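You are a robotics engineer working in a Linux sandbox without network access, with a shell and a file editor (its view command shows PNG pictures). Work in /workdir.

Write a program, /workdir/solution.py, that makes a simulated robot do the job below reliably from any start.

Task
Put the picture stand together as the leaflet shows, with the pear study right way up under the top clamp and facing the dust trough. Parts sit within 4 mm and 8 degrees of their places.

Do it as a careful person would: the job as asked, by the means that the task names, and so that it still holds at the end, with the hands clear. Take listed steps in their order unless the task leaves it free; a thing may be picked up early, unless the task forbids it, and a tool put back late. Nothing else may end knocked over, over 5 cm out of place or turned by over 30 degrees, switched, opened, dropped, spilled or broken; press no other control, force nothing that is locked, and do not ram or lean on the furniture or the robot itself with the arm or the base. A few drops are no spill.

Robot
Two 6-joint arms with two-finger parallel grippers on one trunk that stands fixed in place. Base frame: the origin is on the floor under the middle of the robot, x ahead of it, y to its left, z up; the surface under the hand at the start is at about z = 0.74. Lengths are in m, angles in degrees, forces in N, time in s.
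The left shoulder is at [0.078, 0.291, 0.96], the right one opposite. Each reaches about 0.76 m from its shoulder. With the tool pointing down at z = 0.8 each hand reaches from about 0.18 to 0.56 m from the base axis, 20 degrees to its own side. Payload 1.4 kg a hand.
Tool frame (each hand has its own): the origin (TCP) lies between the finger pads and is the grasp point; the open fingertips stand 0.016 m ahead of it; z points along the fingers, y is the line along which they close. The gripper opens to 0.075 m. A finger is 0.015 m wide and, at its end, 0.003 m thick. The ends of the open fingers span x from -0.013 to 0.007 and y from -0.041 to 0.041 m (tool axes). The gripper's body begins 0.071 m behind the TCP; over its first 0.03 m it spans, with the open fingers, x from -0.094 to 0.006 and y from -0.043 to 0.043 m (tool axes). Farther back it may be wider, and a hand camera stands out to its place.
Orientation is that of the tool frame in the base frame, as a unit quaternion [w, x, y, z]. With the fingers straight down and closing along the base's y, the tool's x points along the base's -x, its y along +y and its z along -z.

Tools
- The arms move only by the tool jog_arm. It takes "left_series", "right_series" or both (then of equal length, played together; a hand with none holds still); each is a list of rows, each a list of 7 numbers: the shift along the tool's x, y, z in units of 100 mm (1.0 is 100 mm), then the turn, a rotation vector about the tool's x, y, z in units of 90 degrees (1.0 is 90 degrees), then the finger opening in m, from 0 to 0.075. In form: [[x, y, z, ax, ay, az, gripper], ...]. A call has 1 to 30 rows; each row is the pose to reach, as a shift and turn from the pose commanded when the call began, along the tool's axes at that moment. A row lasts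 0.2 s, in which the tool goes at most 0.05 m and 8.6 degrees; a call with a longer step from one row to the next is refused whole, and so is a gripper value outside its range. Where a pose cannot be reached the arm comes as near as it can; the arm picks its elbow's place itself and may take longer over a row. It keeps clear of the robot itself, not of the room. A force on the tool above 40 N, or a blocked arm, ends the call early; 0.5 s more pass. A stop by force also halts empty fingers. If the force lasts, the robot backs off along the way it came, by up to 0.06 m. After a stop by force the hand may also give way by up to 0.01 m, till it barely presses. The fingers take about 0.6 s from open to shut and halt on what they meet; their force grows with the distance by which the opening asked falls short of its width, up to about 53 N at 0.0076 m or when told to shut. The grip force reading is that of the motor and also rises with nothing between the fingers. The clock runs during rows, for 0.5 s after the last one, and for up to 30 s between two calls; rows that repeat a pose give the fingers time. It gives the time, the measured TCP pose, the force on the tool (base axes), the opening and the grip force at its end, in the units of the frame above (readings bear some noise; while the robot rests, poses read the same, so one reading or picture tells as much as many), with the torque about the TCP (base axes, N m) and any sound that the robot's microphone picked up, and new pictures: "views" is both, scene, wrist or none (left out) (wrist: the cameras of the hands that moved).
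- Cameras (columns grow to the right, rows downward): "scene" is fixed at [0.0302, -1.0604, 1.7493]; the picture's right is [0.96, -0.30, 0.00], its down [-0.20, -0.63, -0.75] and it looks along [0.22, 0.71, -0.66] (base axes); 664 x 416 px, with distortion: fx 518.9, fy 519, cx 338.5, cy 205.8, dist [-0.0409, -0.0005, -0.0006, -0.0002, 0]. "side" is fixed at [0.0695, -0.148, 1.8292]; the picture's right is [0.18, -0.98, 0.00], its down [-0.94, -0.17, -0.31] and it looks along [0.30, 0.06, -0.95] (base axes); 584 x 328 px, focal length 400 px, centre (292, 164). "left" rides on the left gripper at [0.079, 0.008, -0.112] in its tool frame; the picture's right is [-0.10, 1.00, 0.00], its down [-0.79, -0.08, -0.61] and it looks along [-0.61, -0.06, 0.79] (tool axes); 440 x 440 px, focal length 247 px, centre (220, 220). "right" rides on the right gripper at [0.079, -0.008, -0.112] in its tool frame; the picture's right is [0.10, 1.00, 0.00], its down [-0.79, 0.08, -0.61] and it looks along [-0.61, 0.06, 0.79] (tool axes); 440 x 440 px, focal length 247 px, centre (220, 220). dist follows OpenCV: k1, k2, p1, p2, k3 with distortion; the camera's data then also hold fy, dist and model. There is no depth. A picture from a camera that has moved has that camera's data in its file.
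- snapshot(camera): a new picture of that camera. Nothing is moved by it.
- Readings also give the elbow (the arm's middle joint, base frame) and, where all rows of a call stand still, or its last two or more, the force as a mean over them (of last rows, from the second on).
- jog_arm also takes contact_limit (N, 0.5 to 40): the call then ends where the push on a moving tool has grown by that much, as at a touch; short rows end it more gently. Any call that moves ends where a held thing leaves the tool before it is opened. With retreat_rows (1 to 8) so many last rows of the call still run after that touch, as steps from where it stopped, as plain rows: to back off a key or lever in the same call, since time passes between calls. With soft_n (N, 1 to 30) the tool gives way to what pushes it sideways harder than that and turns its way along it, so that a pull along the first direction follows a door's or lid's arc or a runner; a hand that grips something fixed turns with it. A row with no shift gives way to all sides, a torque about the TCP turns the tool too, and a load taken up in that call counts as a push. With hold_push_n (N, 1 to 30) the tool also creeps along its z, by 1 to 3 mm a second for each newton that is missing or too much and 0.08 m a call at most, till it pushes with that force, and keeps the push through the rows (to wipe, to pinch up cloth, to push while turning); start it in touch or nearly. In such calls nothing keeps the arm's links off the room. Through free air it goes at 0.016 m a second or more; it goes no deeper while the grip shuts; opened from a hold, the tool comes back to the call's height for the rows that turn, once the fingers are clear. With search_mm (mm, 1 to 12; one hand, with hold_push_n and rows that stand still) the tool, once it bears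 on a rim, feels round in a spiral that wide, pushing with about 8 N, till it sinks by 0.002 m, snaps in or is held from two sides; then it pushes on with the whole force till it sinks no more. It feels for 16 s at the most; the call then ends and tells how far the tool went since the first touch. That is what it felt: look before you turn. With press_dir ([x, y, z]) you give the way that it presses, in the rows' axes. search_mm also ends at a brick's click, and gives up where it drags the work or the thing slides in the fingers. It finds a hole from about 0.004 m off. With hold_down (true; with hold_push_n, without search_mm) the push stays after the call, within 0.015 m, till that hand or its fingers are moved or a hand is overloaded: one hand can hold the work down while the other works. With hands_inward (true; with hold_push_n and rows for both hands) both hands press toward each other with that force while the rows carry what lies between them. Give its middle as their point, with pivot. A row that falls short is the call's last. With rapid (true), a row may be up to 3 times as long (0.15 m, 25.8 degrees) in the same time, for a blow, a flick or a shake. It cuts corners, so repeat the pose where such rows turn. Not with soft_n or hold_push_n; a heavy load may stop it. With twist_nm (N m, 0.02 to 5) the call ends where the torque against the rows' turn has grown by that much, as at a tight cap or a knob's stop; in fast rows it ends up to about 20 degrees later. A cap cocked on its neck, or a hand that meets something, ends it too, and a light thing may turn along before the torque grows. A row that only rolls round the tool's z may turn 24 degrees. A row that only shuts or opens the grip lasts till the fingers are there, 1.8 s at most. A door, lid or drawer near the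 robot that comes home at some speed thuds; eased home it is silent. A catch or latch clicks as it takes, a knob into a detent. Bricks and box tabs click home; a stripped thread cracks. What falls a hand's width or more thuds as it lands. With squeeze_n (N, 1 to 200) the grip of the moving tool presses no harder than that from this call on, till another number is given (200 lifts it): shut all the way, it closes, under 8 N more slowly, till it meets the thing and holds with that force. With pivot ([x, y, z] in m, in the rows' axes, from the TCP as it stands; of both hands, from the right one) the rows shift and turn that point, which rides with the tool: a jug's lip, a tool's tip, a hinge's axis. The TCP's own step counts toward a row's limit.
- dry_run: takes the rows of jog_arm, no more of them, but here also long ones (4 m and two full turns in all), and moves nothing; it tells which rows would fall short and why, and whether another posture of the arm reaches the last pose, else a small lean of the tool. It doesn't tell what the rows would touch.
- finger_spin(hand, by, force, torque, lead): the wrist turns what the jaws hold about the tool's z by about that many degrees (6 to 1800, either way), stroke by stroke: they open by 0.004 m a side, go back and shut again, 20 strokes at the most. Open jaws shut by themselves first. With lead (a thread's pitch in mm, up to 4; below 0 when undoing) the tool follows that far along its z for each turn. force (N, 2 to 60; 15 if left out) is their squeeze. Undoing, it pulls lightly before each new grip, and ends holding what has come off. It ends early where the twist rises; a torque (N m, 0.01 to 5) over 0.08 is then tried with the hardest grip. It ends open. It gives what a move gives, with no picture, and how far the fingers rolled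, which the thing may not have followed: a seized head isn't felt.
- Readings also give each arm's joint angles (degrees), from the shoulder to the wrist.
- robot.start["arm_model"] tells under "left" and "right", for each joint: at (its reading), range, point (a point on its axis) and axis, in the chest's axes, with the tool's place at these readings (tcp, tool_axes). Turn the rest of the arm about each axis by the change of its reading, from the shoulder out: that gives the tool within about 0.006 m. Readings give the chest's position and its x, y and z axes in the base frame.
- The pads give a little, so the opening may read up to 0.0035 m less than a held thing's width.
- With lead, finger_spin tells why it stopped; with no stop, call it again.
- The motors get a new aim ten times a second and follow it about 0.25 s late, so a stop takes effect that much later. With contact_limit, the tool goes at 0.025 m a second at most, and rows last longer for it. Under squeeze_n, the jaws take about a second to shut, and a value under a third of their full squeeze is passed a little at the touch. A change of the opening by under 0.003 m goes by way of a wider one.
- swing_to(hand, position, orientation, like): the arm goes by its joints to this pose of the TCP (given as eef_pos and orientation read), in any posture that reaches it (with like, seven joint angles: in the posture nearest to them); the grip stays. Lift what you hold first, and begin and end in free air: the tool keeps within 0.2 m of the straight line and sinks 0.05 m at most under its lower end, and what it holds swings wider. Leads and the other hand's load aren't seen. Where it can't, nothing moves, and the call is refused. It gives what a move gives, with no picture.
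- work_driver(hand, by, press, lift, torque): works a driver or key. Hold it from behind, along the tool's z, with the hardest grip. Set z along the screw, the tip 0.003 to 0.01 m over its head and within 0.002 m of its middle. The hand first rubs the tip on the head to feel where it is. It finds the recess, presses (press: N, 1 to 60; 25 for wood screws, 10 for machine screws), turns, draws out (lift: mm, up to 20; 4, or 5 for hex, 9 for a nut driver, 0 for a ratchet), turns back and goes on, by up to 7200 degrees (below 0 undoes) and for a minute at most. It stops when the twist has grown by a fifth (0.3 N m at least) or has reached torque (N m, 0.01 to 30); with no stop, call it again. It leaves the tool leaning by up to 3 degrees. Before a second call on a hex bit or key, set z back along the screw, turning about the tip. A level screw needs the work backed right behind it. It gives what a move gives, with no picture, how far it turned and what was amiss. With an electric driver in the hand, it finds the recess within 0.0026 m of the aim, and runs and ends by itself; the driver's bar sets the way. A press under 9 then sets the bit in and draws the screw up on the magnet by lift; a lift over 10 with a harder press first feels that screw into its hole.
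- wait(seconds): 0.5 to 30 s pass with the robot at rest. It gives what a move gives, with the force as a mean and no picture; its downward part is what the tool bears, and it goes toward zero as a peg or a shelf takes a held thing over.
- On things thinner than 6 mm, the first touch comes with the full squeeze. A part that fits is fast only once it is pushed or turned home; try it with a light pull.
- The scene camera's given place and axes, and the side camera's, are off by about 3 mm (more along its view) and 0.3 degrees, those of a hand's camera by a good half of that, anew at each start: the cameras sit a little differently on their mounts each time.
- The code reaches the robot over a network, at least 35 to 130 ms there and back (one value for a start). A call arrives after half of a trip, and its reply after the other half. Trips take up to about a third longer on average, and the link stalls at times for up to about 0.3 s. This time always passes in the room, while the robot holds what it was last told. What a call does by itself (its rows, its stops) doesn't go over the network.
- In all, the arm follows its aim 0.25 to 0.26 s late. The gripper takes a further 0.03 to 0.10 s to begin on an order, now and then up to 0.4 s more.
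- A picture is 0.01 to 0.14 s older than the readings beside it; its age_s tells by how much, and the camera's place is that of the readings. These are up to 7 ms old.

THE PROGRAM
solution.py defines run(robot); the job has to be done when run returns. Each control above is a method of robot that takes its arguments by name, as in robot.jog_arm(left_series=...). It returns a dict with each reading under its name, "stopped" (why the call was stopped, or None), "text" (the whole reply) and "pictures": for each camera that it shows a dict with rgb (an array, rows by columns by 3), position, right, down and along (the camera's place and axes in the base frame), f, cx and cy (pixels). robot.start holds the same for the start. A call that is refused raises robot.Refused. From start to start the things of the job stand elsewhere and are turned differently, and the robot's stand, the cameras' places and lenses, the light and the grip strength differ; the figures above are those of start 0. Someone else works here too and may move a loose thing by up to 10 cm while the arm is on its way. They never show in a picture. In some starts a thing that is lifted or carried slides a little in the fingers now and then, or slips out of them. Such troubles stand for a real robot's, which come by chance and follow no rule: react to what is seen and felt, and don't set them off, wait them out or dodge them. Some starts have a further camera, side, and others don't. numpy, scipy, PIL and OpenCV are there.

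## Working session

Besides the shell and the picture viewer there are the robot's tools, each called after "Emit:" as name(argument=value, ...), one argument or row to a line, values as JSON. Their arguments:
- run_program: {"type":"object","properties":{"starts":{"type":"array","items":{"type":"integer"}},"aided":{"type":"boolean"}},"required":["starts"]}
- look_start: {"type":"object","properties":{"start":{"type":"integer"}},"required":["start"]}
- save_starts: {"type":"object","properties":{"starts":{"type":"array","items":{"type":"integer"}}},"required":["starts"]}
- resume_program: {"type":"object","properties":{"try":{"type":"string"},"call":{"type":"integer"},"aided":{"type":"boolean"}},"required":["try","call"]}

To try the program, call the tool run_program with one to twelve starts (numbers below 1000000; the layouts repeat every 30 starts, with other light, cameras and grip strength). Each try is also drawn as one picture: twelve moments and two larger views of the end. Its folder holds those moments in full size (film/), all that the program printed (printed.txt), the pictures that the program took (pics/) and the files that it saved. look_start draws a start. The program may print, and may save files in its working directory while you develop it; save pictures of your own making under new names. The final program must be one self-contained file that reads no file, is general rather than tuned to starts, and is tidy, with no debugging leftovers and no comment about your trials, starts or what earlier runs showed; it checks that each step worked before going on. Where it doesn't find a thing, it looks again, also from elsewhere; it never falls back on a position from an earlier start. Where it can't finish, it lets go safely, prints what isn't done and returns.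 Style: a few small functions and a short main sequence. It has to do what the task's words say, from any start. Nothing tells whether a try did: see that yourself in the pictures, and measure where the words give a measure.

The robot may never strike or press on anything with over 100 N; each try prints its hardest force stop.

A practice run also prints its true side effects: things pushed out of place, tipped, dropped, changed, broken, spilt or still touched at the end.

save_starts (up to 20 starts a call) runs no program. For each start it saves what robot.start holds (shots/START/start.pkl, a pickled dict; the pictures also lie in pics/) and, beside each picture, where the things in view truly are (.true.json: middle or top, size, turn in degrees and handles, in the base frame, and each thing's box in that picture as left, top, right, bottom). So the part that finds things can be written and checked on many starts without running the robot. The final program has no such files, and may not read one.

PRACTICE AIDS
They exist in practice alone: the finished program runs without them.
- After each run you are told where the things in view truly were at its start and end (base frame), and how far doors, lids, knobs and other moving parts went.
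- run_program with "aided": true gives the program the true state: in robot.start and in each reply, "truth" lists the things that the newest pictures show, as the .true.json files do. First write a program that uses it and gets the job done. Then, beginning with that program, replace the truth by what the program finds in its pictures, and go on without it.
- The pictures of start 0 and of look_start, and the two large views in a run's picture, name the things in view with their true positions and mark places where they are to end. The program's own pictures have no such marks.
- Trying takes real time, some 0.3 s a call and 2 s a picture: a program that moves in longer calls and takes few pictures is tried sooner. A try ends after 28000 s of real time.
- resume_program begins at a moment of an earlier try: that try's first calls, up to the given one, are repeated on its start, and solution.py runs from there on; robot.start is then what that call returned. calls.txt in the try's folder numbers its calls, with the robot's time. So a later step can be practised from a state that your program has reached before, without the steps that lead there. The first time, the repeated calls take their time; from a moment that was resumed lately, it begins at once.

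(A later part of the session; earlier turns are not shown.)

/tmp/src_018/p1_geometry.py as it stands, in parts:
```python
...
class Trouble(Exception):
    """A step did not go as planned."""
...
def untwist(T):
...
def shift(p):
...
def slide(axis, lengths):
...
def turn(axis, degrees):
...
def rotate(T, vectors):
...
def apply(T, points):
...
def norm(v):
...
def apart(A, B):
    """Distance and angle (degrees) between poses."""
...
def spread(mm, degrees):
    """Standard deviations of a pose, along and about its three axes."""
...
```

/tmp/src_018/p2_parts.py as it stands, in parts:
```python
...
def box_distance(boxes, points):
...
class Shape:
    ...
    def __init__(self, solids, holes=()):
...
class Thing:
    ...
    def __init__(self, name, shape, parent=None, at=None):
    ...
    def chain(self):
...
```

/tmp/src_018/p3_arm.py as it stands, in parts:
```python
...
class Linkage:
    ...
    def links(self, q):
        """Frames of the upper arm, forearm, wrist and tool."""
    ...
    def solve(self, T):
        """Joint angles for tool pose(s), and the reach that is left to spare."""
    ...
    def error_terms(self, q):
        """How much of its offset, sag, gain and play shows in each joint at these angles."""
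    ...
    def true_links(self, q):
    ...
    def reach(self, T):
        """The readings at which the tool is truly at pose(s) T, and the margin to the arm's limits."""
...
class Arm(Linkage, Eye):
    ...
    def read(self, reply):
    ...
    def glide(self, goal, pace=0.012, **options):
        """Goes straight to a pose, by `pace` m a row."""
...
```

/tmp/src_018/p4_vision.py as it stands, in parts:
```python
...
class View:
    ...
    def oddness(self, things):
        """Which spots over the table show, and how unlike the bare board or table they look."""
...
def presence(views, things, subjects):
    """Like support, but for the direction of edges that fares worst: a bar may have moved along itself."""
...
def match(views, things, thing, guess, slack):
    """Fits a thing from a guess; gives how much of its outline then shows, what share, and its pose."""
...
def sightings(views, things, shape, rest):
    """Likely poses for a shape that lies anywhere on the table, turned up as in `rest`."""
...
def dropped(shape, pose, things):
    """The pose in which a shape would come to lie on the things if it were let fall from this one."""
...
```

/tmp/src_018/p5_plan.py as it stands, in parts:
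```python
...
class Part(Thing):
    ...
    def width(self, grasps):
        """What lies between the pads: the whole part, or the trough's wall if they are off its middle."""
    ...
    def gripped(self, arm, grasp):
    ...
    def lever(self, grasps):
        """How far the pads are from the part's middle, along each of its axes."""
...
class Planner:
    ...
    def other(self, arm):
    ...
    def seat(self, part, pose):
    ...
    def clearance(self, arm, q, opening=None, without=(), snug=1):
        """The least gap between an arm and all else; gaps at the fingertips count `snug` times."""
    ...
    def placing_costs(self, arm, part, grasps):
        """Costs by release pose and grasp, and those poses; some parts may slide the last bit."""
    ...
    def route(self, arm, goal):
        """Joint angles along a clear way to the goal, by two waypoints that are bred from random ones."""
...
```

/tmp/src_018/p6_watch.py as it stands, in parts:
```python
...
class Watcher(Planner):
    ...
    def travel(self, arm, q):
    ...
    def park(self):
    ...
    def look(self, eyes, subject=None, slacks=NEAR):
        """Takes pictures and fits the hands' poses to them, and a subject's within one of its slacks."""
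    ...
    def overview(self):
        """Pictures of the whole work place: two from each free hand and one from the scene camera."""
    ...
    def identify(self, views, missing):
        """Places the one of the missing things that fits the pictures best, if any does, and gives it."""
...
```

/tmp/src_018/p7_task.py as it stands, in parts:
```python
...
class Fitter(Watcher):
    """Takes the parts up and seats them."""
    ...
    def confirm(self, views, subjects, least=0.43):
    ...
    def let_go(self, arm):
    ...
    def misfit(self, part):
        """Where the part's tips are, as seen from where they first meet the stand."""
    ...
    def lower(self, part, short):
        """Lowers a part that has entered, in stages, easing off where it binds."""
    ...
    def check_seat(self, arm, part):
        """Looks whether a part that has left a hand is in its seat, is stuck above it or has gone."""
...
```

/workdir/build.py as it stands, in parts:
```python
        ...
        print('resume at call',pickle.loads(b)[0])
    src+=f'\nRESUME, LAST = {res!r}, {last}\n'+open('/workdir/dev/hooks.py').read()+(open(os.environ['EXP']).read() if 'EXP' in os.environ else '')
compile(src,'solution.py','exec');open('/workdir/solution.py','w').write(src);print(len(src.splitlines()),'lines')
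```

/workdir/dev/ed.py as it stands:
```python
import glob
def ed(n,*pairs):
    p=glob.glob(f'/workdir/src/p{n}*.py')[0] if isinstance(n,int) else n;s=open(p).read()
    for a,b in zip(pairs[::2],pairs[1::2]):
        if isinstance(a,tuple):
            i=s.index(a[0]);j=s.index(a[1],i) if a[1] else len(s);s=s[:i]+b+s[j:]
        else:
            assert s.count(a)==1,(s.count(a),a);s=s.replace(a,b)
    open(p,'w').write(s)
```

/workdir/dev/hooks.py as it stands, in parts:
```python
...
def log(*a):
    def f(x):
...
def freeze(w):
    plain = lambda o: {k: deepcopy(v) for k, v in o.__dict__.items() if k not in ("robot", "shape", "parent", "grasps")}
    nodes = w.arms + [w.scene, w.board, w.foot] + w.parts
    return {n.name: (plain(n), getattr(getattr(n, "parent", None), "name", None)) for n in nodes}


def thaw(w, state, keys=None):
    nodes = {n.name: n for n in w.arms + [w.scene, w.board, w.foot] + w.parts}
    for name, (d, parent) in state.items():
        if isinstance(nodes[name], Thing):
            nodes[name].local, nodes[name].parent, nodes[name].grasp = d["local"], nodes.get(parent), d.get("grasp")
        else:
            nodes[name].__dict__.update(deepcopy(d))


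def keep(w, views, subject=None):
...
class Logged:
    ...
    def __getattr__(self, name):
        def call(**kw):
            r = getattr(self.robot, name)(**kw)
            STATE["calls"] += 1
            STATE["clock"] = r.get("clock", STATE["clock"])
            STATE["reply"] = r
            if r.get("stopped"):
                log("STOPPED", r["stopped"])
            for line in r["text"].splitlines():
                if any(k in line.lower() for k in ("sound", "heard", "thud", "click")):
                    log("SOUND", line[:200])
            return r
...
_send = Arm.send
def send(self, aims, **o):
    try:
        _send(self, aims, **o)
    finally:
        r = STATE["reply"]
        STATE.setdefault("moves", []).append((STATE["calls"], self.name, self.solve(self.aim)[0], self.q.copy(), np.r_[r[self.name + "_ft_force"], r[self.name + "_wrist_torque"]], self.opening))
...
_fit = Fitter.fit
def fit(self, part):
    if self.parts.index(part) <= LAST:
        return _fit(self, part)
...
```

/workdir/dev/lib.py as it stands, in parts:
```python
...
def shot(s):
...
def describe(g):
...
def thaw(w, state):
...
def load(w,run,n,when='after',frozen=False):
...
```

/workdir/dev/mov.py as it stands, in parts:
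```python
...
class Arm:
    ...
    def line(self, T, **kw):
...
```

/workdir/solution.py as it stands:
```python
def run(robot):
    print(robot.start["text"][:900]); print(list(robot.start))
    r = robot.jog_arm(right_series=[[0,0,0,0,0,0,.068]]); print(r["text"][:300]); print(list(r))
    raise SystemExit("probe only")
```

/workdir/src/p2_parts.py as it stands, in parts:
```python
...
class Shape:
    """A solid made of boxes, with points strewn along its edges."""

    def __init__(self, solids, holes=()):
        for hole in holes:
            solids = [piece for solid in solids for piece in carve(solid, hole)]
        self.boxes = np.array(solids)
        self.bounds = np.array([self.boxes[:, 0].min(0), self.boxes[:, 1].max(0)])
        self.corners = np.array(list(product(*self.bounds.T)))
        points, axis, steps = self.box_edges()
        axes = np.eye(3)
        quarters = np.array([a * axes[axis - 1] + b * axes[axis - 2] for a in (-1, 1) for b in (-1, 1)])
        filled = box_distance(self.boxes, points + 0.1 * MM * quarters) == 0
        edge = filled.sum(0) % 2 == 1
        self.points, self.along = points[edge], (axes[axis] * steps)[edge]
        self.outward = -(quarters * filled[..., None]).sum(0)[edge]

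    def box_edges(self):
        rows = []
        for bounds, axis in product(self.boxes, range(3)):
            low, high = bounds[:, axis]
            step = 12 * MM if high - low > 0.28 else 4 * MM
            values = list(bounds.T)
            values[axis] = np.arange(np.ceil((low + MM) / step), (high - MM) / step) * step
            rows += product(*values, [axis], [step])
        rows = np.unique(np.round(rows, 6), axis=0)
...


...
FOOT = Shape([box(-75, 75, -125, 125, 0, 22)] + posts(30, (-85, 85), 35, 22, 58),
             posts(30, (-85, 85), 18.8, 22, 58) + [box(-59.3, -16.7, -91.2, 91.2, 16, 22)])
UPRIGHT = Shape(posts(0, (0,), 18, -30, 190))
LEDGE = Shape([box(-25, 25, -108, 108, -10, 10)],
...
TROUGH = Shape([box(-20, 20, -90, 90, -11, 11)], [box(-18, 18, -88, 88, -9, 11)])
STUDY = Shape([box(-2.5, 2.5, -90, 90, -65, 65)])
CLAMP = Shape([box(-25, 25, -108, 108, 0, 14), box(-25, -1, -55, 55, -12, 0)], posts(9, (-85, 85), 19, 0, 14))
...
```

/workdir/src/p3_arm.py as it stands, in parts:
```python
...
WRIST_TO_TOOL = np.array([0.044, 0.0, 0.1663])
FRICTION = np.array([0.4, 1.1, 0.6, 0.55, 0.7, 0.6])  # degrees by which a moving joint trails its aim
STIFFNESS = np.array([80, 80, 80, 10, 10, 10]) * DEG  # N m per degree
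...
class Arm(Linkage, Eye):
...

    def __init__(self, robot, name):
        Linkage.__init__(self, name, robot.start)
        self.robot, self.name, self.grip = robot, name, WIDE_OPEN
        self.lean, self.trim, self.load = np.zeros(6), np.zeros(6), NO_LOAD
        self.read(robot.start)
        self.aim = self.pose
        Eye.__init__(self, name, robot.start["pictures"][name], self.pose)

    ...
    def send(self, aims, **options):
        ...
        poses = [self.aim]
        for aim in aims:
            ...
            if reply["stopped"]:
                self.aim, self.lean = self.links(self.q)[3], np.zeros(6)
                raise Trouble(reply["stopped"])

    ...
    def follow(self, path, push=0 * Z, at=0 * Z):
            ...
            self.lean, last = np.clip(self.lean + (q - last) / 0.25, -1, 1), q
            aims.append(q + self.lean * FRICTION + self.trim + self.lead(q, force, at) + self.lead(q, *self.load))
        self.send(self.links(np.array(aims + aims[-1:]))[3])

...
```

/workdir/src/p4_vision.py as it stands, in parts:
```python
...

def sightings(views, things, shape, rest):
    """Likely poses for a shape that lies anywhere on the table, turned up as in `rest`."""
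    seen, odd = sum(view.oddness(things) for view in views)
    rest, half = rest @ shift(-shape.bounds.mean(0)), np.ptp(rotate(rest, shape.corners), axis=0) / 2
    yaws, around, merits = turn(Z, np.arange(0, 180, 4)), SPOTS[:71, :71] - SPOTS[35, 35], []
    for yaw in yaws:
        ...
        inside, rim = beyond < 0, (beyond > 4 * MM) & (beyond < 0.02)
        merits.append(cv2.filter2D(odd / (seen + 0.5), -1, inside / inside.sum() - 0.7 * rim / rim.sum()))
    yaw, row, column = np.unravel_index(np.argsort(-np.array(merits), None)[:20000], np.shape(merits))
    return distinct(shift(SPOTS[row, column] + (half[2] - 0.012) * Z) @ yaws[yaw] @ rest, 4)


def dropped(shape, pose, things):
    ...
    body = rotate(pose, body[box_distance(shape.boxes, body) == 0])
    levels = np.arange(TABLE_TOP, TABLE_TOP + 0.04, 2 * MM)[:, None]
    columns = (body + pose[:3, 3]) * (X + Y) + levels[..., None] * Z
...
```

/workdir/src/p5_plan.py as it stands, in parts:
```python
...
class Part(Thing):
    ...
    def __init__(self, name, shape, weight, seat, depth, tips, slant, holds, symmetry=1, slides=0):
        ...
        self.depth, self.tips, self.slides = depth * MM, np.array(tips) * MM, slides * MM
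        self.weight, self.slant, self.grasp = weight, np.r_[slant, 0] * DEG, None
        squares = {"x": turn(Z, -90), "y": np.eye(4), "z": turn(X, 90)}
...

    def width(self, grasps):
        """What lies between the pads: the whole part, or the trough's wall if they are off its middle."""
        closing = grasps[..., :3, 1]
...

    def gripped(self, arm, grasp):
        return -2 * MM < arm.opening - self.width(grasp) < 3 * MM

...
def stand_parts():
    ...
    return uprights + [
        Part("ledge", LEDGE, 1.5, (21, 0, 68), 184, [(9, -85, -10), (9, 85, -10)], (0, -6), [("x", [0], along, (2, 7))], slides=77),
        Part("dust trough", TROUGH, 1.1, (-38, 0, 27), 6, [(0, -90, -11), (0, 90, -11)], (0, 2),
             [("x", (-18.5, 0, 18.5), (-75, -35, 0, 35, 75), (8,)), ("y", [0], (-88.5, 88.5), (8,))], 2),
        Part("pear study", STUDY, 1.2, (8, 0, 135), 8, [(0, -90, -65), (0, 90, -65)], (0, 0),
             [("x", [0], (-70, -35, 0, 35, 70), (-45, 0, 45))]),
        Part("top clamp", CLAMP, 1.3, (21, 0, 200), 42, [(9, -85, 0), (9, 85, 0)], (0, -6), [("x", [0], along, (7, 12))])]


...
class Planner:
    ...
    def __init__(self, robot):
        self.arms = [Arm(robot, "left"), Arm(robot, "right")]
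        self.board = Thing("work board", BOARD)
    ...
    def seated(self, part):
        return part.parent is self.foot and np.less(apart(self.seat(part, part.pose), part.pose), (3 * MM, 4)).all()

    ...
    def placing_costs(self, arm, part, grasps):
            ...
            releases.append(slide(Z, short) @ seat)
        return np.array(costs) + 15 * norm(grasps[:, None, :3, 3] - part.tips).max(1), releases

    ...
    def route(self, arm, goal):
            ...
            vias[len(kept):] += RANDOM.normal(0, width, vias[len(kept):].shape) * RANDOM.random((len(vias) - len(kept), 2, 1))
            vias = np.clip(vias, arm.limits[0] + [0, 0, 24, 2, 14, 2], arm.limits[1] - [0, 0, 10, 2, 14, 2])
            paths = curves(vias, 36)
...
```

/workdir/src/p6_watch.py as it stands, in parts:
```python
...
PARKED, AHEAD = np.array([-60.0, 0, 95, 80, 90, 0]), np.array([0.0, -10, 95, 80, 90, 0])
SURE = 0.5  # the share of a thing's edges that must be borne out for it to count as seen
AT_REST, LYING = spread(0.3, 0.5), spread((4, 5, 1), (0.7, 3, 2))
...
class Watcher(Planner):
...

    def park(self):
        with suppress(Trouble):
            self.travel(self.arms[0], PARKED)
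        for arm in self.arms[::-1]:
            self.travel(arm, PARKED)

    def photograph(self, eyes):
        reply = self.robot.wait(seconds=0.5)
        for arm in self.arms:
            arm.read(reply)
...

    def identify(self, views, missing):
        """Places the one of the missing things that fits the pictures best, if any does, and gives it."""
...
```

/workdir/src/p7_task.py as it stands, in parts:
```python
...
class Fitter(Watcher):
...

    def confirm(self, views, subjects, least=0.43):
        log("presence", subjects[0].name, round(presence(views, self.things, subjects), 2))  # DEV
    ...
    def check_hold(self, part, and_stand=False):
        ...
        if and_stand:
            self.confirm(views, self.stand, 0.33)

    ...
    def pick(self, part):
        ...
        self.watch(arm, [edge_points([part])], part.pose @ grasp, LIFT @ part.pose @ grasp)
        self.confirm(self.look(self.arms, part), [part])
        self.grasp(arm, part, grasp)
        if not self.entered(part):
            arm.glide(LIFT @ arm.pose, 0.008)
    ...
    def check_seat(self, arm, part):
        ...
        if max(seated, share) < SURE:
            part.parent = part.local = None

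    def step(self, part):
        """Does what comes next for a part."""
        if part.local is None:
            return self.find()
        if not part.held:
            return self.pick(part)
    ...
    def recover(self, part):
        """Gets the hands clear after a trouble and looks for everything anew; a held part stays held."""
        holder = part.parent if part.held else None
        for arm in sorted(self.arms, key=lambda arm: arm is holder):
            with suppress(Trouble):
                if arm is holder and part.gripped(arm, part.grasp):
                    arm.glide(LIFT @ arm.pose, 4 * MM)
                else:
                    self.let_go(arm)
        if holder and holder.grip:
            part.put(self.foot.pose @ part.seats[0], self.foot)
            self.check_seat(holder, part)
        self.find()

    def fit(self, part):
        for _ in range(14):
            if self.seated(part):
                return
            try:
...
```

```bash
cd /workdir/dev && python3 - <<'E'
from ed import ed
ed(3,"FRICTION = np.array([0.4, 1.1, 0.6, 0.55, 0.7, 0.6])  # degrees by which a moving joint trails its aim",
"""# Degrees by which a moving joint trails its aim: in any case, and per m of the hand's lever.
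FRICTION, LEVER_FRICTION = np.array([0.3, -0.1, 0, 0.5, 0.6, 0.55]), 2.7""",
'''    def __init__(self, robot, name):
        Linkage''','''    def __init__(self, robot, name, pair):
        Linkage''',"self.robot, self.name, self.grip = robot, name, WIDE_OPEN","self.robot, self.name, self.pair, self.grip = robot, name, pair, WIDE_OPEN",
'''        self.lean, self.trim, self.load = np.zeros(6), np.zeros(6), NO_LOAD
        self.read(robot.start)
        self.aim = self.pose
''','''        self.trim, self.load = np.zeros(6), NO_LOAD
        self.restart(robot.start)
''','''    def send(self''','''    def restart(self, reply):
        """Takes the measured pose as the commanded one, as the robot does at first and after a stop."""
        self.read(reply)
        self.aim, self.lean = self.links(self.q)[3], np.zeros(6)

    def send(self''','''                self.aim, self.lean = self.links(self.q)[3], np.zeros(6)
                raise''','''                for arm in self.pair:
                    arm.restart(reply)
                raise''',
'''            aims.append(q + self.lean * FRICTION +''','''            friction = FRICTION + LEVER_FRICTION * np.abs(self.error_terms(q)[1])
            aims.append(q + self.lean * friction +''')
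ed(5,'''        self.arms = [Arm(robot, "left"), Arm(robot, "right")]''','''        self.arms = []
        self.arms += [Arm(robot, name, self.arms) for name in ("left", "right")]''',
('''        """What lies between the pads''','''    def gripped'''),'''        """How much of the part lies between the pads."""
        steps = np.arange(0, 0.03, 0.25 * MM)
        inside = box_distance(self.shape.boxes, apply(grasps, np.outer(steps, Y) + PAD * Z)) < 0.1 * MM
        return 2 * (steps * inside).max(-1)

''',
'''(0, -6), [("x", [0], along, (2, 7))], slides=77),''','''(0, -6),
             [("x", [0], along, (-7, 2, 7)), ("z", (-20, 20), along, [0])], slides=77),''',
'''("y", [0], (-88.5, 88.5), (8,))], 2),''','''("y", [0], (-88.5, 88.5), (8,)),
              ("x", [0], (-75, 0, 75), (-8,)), ("z", (-18.5, 18.5), (-75, 0, 75), [0])], 2),''',
'''(0, -6), [("x", [0], along, (7, 12))])]''','''(0, -6),
             [("x", [0], along, (2, 7, 12)), ("z", (-20, 20), (-100, -70, 70, 100), [7])])]''',
'''        return np.array(costs) + 15 * norm(grasps[:, None, :3, 3] - part.tips).max(1), releases''',
'''        awkward = 15 * norm(grasps[:, None, :3, 3] - part.tips).max(1) + 20 * np.abs(grasps[:, 2, 1])
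        return np.array(costs) + awkward, releases''')
ed(2,'''    def __init__(self, solids, holes=()):''','''    def __init__(self, solids, holes=(), rests=turn(Y, [0, 180, 90, 270])):''',
'''"""A solid made of boxes, with points strewn along its edges."""''','''"""A solid made of boxes, with points strewn along its edges and the ways up in which it may lie."""''',
"self.boxes = np.array(solids)","self.boxes, self.rests = np.array(solids), rests",
"91.2, 16, 22)])","91.2, 16, 22)], turn(Y, [0]))",
"-30, 190))","-30, 190), rests=turn(X, [90, 0]))","-65, 65)])","-65, 65)], rests=[])")
ed(4,("def sightings","    rest, half"),'''def sightings(oddness, shape, rest):
    """Likely poses for a shape that lies anywhere on the table, turned up as in `rest`."""
''',"odd / (seen + 0.5)","oddness","TABLE_TOP + 0.04, 2 * MM","TABLE_TOP + 0.07, 2 * MM")
ed(6,('''    def park(self)''','''    def photograph'''),'''    def park(self):
        """Takes the empty hands out of the way; one may have to wait for the other."""
        empty = [arm for arm in self.arms if arm.grip]
        with suppress(Trouble):
            self.travel(empty[0], PARKED)
        for arm in empty[::-1]:
            self.travel(arm, PARKED)

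''',("    def identify",None),'''    def identify(self, views, doubted, way_up):
        """Places the one of the doubted things that fits the pictures best, if any does, and gives it."""
        known, flips = [thing for thing in self.things if set(doubted).isdisjoint(thing.chain())], turn(Z, [0, 180])

        def fit_from(thing, guess):
            twin, start = copy(thing), dropped(thing.shape, guess @ shift(RANDOM.normal(0, [3 * MM, 6 * MM, 3 * MM])), known)
            return *match(views, known + [twin], twin, start, LYING), thing, guess

''')
E
cd ..; cat dev/t15.py
```

```text
exec(open('dev/lib.py').read())
for run in sys.argv[1:]:
    run=os.path.basename(run)
    if not os.path.exists(f'runs/{run}/look005.pkl'):continue
    s=int(run.split('start')[1]);r=shot(s%30);w=Watcher(r);V=[]
    for n in range(1,6):V+=load(w,run,n,frozen=True)[0]
    B=w.board.pose@inv(shift(np.r_[r.truth['picture stand work board']['centre'][:2],.75]))
    print('==',run);t=time.time()
    while (missing:=[p for p in w.parts if p.local is None]) and w.identify(V,missing,sightings(V,w.things+w.scenery,missing[0].shape,np.eye(4))):pass
    o=''
    for k,n in((2,'grooved ledge'),(5,'top clamp'),(3,'dust trough')):
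        p=w.parts[k]
        if p.local is None:o+=' | MISSING';continue
        T=inv(B)@p.pose;c=apply(T,p.shape.bounds.mean(0)[None])[0];tr=r.truth[n]
        o+=' | %s yaw %.0f tilt %.0f/%d'%(((c-tr['centre'])/MM).round(),(np.degrees(np.arctan2(-T[0,1],T[1,1]))-90-tr['yaw']+180)%360-180,np.degrees(np.arccos(T[2,2])),tr['tilt'])
    print(o,round(time.time()-t))
```

```bash
cd /workdir/dev && python3 - <<'E'
from ed import ed
ed(4,("def sightings","    yaws, around"),'''def sightings(oddness, corners):
    """Likely places and headings for a box with these corners that lies anywhere on the table."""
    half = np.ptp(corners, axis=0) / 2
''',"shift(SPOTS[row, column] + (half[2] - 0.012) * Z) @ yaws[yaw] @ rest, 4)","shift(SPOTS[row, column]) @ yaws[yaw], 4)")
ed(6,("    def identify",None),'''    def identify(self, views, doubted, any_way_up):
        """Places the one of the doubted things that fits the pictures best, if any does, and gives it."""
        known = [thing for thing in self.things if set(doubted).isdisjoint(thing.chain())]
        seen, odd = sum(view.oddness(known + self.scenery) for view in views)
        options = [(thing, rest) for thing in doubted for rest in thing.shape.rests[:None if any_way_up else 1]]

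        def fit(thing, rest, spot):
            guesses = spot @ shift(RANDOM.normal(0, [3 * MM, 6 * MM, 0])) @ turn(Z, [0, 180]) @ rest @ shift(-thing.shape.bounds.mean(0))
            twin = copy(thing)
            return [(*match(views, known + [twin], twin, dropped(thing.shape, guess, known), np.abs(LYING.reshape(2, 3) @ rest[:3, :3]).ravel()),
                     thing, spot) for guess in guesses]

        fits = sum((fit(thing, rest, spot) for thing, rest in options
                    for spot in sightings(odd / (seen + 0.5), rotate(rest, thing.shape.corners))), [])
        if fits:
            _, _, pose, thing, spot = max(fits, key=first)
            spot = shift(apply(pose, thing.shape.bounds).mean(0) - spot[:3, 3]) @ spot
            fits += sum((fit(*option, spot) for option in options * 4), [])
            _, share, pose, thing, _ = max(fits, key=first)
            log("identify", thing.name, [(f[3].name[-5:], int(f[0]), round(float(f[1]), 2)) for f in [max(fits, key=first)] + [f for f in sorted(fits, key=first)[::-1] if f[3] is not thing or apart(f[2], pose)[0] > .01 or 10 < apart(f[2], pose)[1] < 190 - 20 * (thing.shape is TROUGH) or f[2][2, 2] * pose[2, 2] < 0][:2]], untwist(pose) / spread(1, 1))  # DEV
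            if share > 0.58:
                thing.put(pose, self.board)
                return thing

    def find(self, any_way_up=False):
        """Looks the work place over until the places of the foot and of all parts are known."""
        for attempt in range(3):
            views = self.overview()
            shares = {thing: 0 if thing.local is None else presence(views, self.things, [thing])
                      for thing in [self.foot] + self.parts if thing.parent in (None, self.board)}
            log("presence", [(t.name[-6:], round(float(s), 2)) for t, s in shares.items() if s])  # DEV
            doubted = [thing for thing in shares if shares[thing] < SURE]
            while found := self.identify(views, doubted, any_way_up or attempt):
                doubted.remove(found)
            keep(self, views)  # DEV
            missing = [thing for thing in doubted if shares[thing] < FAINT]
            if not missing:
                return
        raise Trouble(f"the {missing[0].name} is not to be seen")
''',"SURE = 0.5  # the share of a thing's edges that must be borne out for it to count as seen","FAINT, SEEN, SURE = 0.35, 0.43, 0.5  # shares of a thing's edges that the pictures bear out")
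ed(7,"least=0.43","least=SEEN","self.stand, 0.33","self.stand, FAINT",
'''        self.confirm(self.look(self.arms, part), [part])
''','''        self.confirm(self.look(self.arms, part), [part])
        part.source = part.pose
''',('''        holder = part.parent''','''    def fit('''),'''        holder = part.parent if part.held else None
        for arm in sorted(self.arms, key=lambda arm: arm is holder):
            with suppress(Trouble):
                if arm is holder and part.gripped(arm, part.grasp):
                    arm.glide(LIFT @ arm.pose, 4 * MM)
                else:
                    self.let_go(arm)
        fallen = holder and holder.grip
        if fallen and norm(self.misfit(part)[:, :2]).max() < 0.02:
            part.put(self.seat(part, part.pose), self.foot)
            self.check_seat(holder, part)
        elif fallen:
            part.put(part.source, self.board)
        self.find(any_way_up=fallen)

''','''            part.parent = part.local = None
''','''            part.put(part.source, self.board)
            self.find(any_way_up=True)
''','''        if part.local is None:
            return self.find()
''','')
ed(5,"(3 * MM, 4)","(3 * MM, 7)","self.weight, self.slant, self.grasp = weight, np.r_[slant, 0] * DEG, None","self.weight, self.slant, self.grasp, self.source = weight, np.r_[slant, 0] * DEG, None, None")
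ed('/workdir/dev/hooks.py','''                if any(k in line.lower() for k in ("sound", "heard", "thud", "click")):
                    log("SOUND", line[:200])''','''                if not line.startswith(("left_", "right_", "clock", "chest", "truth", "left joints allow", "right joints allow", "stopped in")) and name != "snapshot":
                    log("SOUND  ", line[:300])''','''nodes.get(parent), d.get("grasp")''','''nodes.get(parent), d.get("grasp")
            nodes[name].source = d.get("source")''','"parent", "grasps")','"parent", "grasps", "pair")')
E
cd ..; cat > dev/t15.py <<'E'
"""t15.py any RUN[:n] ... offline finder on the overview ending with look n"""
exec(open('dev/lib.py').read())
for run in sys.argv[2:]:
    run,_,n=os.path.basename(run).partition(':');n=int(n or 6)
    s=int(run.split('start')[1]);r=shot(s%30);w=Fitter(r);V=[]
    for k in range(n-5,n):V+=load(w,run,k,frozen=True)[0]
    print('==',run);t=time.time();w.overview=lambda:V
    try:w.find(int(sys.argv[1]))
    except Trouble as e:print(e)
    print(round(time.time()-t))
E
grep -E "'left', 'left'" runs/018_start21/log.txt; ./py dev/t15.py 0 018_start8 | cut -c1-170; ./py dev/t15.py 1 018_start{0,5,27} | cut -c1-170
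```

```text
[23 49s] look 6 ['left', 'left', 'right', 'right', 'scene'] None
[170 339s] look 26 ['left', 'left', 'right', 'right', 'scene'] None
[224 454s] look 35 ['left', 'left', 'right', 'right', 'scene'] None
== 018_start8
presence [('foot', 0.77), ('pright', 0.44), ('pright', 0.55), (' study', 0.64)]
identify ledge [('ledge', 398, 0.79), ('clamp', 313, 0.83), ('clamp', 258, 0.76)] [235.29 153.06 754.55  -0.44 -11.13   2.81]
identify top clamp [('clamp', 314, 0.83), ('rough', 218, 0.75), ('rough', 195, 0.74)] [409.71 159.38 768.04  -0.1    0.23  -0.23]
identify dust trough [('rough', 220, 0.75), ('rough', 97, 0.57), ('rough', 89, 0.56)] [ 304.53 -413.45  761.24    0.53    0.23  156.4 ]
identify right upright [('right', 11, 0.55), ('right', 9, 0.56), ('right', 6, 0.52)] [ 498.04 -498.36  780.99    1.15  127.25  127.07]
37
== 018_start0
presence [('foot', 0.69), ('pright', 0.66), ('pright', 0.66), (' study', 0.64)]
identify ledge [('ledge', 175, 0.76), ('rough', 164, 0.68), ('rough', 164, 0.68)] [253.55 173.64 757.88  -0.23 -18.43   1.69]
identify dust trough [('rough', 185, 0.69), ('rough', 80, 0.65), ('rough', 80, 0.66)] [ 301.98 -461.63  759.75   -0.49    1.84   36.21]
identify top clamp [('clamp', 44, 0.53), ('clamp', 29, 0.5), ('clamp', 28, 0.5)] [409.08  75.85 771.07  -4.12   0.4   -1.53]
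presence [('foot', 0.69), ('pright', 0.66), ('pright', 0.66), ('ledge', 0.64), ('trough', 0.59), (' study', 0.64)]
identify top clamp [('clamp', 240, 0.88), ('clamp', 145, 0.71), ('clamp', 145, 0.71)] [410.59 104.95 767.11  -0.22   0.44  -0.01]
76
== 018_start5
presence [('foot', 0.77), ('pright', 0.66), ('pright', 0.66), (' study', 0.65)]
identify ledge [('ledge', 322, 0.79), ('rough', 272, 0.76), ('rough', 271, 0.76)] [288.92 159.82 764.7   -3.27   0.98  28.86]
identify dust trough [('rough', 277, 0.77), ('rough', 124, 0.79), ('rough', 124, 0.79)] [ 299.9  -229.59  760.19   -1.67   -0.22 -179.4 ]
identify top clamp [('clamp', 226, 0.87), ('clamp', 109, 0.61), ('clamp', 65, 0.56)] [451.59 249.78 766.34  12.3   -1.08 169.7 ]
68
== 018_start27
presence [('foot', 0.77), ('pright', 0.65), ('pright', 0.65), (' study', 0.6)]
identify ledge [('ledge', 234, 0.75), ('clamp', 196, 0.9), ('rough', 167, 0.69)] [346.86 198.44 766.11   3.21  -2.26   5.44]
identify dust trough [('rough', 168, 0.69), ('clamp', 105, 0.65), ('rough', 104, 0.72)] [ 318.44 -399.52  760.38    1.04    0.15 -156.34]
identify top clamp [('clamp', 198, 0.9), ('clamp', 121, 0.74), ('clamp', 121, 0.73)] [456.63 161.22 767.27   0.18   1.43   0.47]
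56
```

```bash
cd /workdir/dev && python3 - <<'E'
from ed import ed
ed(6,"[3 * MM, 6 * MM, 0]","[3 * MM, 9 * MM, 0]","            _, share, pose, thing, _ = max","            score, share, pose, thing, _ = max","if share > 0.58:","if score > 40 and share > 0.58:")
E
cd ..; cat > dev/t26.py <<'E'
exec(open('dev/lib.py').read())
w=Fitter(shot(27));thaw(w,pickle.load(open('runs/018_start27/state259.pkl','rb'))[1])
p=w.parts[4];a=p.parent;o=w.other(a);o.q=PARKED;o.pose=o.true_links(o.q)[3]
print(describe(p.grasp));c,r=w.placing_costs(a,p,inv(p.local)[None])
g=a.reach(slide(Z,p.depth+.03)@r[0]@inv(p.local))[0]
print(a.q,g,w.clearance(a,np.array([a.q,g]))/MM)
for k in range(8):
    t=time.time()
    try:P=w.route(a,g);print(len(P),(w.clearance(a,P)/MM).round(),round(time.time()-t))
    except Trouble as e:print(e)
for p in w.parts:print(p.name,len(p.grasps),np.unique(p.width(p.grasps).round(4))/MM)
E
./py dev/t26.py
```

```text
pad[0, 0, 45] z[-0.0, 0.26, -0.97] x[0.0, -0.97, -0.26]
[ -9.26  51.23  41.82  81.45  72.25 -99.71] [ 24.47  45.86  39.92  83.92  73.63 -64.66] [34.44 10.59]
29 [ 38.  47.  63.  76. 101. 102. 101.  96.  85.  73.  70.  95.  69.  73.  90.  91.  89. 102. 100.  98.  97.  93.  73.  61.  46.  34.  20.  12.  11.] 1
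the right arm finds no clear way
20 [ 41.  59.  39.  27.  33.  65. 106. 107. 108. 110. 110. 111. 110. 108. 105.  72.  55.  33.  14.  11.] 2
the right arm finds no clear way
the right arm finds no clear way
20 [ 45.  70.  77.  82. 105. 112. 113. 113. 113. 112. 111. 108.  84.  67.  53.  44.  34.  22.  13.  11.] 1
27 [ 43.  65.  90. 104. 107. 109. 112. 114. 116. 117. 117. 116. 115. 115. 116. 116. 117.  92.  58.  42.  39.  33.  26.  20.  15.  12.  11.] 1
21 [ 38.  49.  51.  42.  46.  71.  79.  58. 105. 106. 108. 109. 109. 108.  87.  52.  37.  24.  16.  11.  11.] 1
right upright 428 [18.]
left upright 428 [18.]
ledge 1000 [20. 50.]
dust trough 572 [ 1.  3. 22. 40.]
pear study 232 [5.]
top clamp 850 [14. 50.]
```

```bash
cd /workdir/dev && python3 - <<'E'
from ed import ed
ed(5,"steps = np.arange(0, 0.03, 0.25 * MM)","steps = np.arange(-0.026, 0.026, 0.5 * MM)","2 * (steps * inside).max(-1)","2 * np.abs(steps * inside).max(-1)",
'''        kept = np.linspace(arm.q, goal, 4)[None, 1:3]
        for generation, width in enumerate((0, 20, 35, 15, 50, 25, 10, 50, 25, 10, 5)):''','''        raised = np.array([(0, -shoulder, elbow, 0, 0, 0) for shoulder in (0, 10, 20, 35) for elbow in (-15, 0, 20)])[:, None]
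        kept = np.vstack([np.linspace(arm.q, goal, 4)[1:3] + raised, [arm.q, goal] + raised])
        for generation, width in enumerate((0, 20, 10) + (50, 35, 25, 15, 10, 5) * 3):''',"lack <= 0.04 * generation","lack <= 0.02 * generation",
"        if lack > 0.6:\n",'''        if lack > 0.2: log("route", arm.name, lack, generation, ends / MM)  # DEV
        if lack > 0.5:
''')
E
cd ..; ./py dev/t26.py | cut -c1-200; sed -i "s/        elif x.startswith('board')/        elif x.startswith('route'):print('R%.2f'%v[0],end=' ')\n&/; s/\[round(a) for a in v\[:6:2\]\]/','.join(str(round(a)) for a in v[:6:2]),sep=''/; s/>3.5:/>5:/" dev/s; ./build.py dev
```

```text
pad[0, 0, 45] z[-0.0, 0.26, -0.97] x[0.0, -0.97, -0.26]
[ -9.26  51.23  41.82  81.45  72.25 -99.71] [ 24.47  45.86  39.92  83.92  73.63 -64.66] [34.44 10.59]
29 [ 40.  55.  72.  99. 107. 111. 113. 114. 115. 109.  95.  86.  82.  71.  73. 110. 108. 105. 100.  80.  74.  71.  70.  52.  40.  27.  23.  14.  11.] 4
route right 0.7238016548964861 20 [28.    8.59]
the right arm finds no clear way
23 [42. 63. 58. 62. 71. 75. 72. 76. 87. 90. 92. 92. 83. 69. 54. 43. 39. 32. 25. 18. 14. 10. 11.] 2
route right 0.7223948496395498 20 [28.    8.59]
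the right arm finds no clear way
21 [ 41.  52.  40.  51.  39.  48.  87. 103. 105. 106. 107. 107. 107.  75.  59.  55.  45.  27.  17.  13.  11.] 3
17 [ 38.  49.  70.  71.  76.  76.  60.  82.  81.  99. 104.  88.  68.  44.  25.  14.  11.] 2
22 [ 36.  41.  50.  53.  34.  28.  30.  30.  33.  39.  76. 108. 116. 116. 108.  81.  52.  37.  23.  14.  12.  11.] 2
route right 0.7300739687845413 20 [28.    8.59]
the right arm finds no clear way
right upright 428 [18.]
left upright 428 [18.]
ledge 1000 [20. 50.]
dust trough 572 [ 3. 22. 40.]
pear study 232 [5.]
top clamp 850 [14. 50.]
1477 lines
```

```bash
cd /workdir/dev && python3 - <<'E'
from ed import ed
ed(5,('''        raised = np''','''            vias = np.clip(vias'''),'''        kept = np.array([np.linspace(arm.q, goal, 4)[1:3], [arm.q, goal]])
        for generation, width in enumerate((1, 30, 20, 10) + (50, 35, 25, 15, 5) * 3):
            vias, sizes = kept[RANDOM.integers(len(kept), size=40 if generation else 1)], width * RANDOM.random((1, 2, 1))
            turned = vias + sizes * RANDOM.normal(size=vias.shape)
            shifted = shift(5 * MM * width * RANDOM.normal(size=(len(vias), 2, 3))) @ arm.links(vias if width < 30 else np.array([arm.q, goal]))[3]
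            vias = np.vstack([kept, turned, arm.solve(shifted)[0]])
''')
E
cd ..; sed -i 's/range(8)/range(14)/; /^for p in w.parts/d' dev/t26.py; ./py dev/t26.py | cut -c1-160
```

```text
pad[0, 0, 45] z[-0.0, 0.26, -0.97] x[0.0, -0.97, -0.26]
[ -9.26  51.23  41.82  81.45  72.25 -99.71] [ 24.47  45.86  39.92  83.92  73.63 -64.66] [34.44 10.59]
26 [ 39.  52.  44.  34.  48.  86.  98. 111. 117. 116. 117. 117. 117. 116. 112.  99.  79.  59.  38.  24.  15.  11.  10.  10.  10.  11.] 5
23 [37. 43. 52. 63. 75. 77. 81. 67. 50. 47. 55. 61. 69. 74. 77. 74. 67. 56. 44. 34. 22. 13. 11.] 10
24 [35. 38. 41. 45. 48. 56. 53. 49. 51. 55. 51. 51. 57. 53. 49. 44. 33. 24. 21. 20. 16. 12. 11. 11.] 1
19 [34. 32. 30. 30. 34. 43. 46. 31. 46. 76. 75. 84. 86. 82. 72. 55. 30. 15. 11.] 1
22 [36. 42. 51. 61. 75. 76. 85. 93. 85. 80. 82. 86. 90. 93. 90. 75. 61. 46. 31. 20. 13. 11.] 1
20 [36. 39. 45. 53. 64. 62. 54. 53. 66. 81. 88. 93. 97. 93. 77. 58. 39. 24. 14. 11.] 4
18 [39. 51. 67. 61. 52. 45. 46. 49. 40. 38. 32. 27. 22. 17. 18. 17. 12. 11.] 1
15 [38. 48. 62. 78. 80. 66. 39. 36. 37. 34. 34. 27. 19. 13. 11.] 1
25 [38. 49. 56. 50. 40. 42. 64. 89. 90. 90. 89. 86. 81. 74. 74. 83. 68. 54. 42. 33. 28. 20. 15. 12. 11.] 2
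22 [34. 32. 29. 28. 29. 34. 44. 58. 77. 74. 84. 85. 79. 76. 78. 64. 47. 32. 19. 14. 11. 11.] 2
18 [36. 40. 47. 58. 73. 81. 84. 58. 47. 62. 77. 81. 74. 58. 41. 25. 14. 11.] 2
28 [37. 44. 55. 69. 75. 89. 90. 83. 73. 61. 47. 34. 35. 30. 33. 39. 32. 29. 29. 33. 28. 18. 14. 17. 18. 14. 11. 11.] 2
19 [39. 54. 70. 82. 78. 71. 60. 46. 31. 39. 61. 74. 71. 50. 31. 17. 19. 12. 11.] 3
18 [36. 41. 49. 58. 70. 71. 77. 82. 83. 53. 37. 39. 30. 25. 24. 16. 12. 11.] 4
```

```bash
cd /workdir && ./build.py dev
```

```text
1478 lines
```

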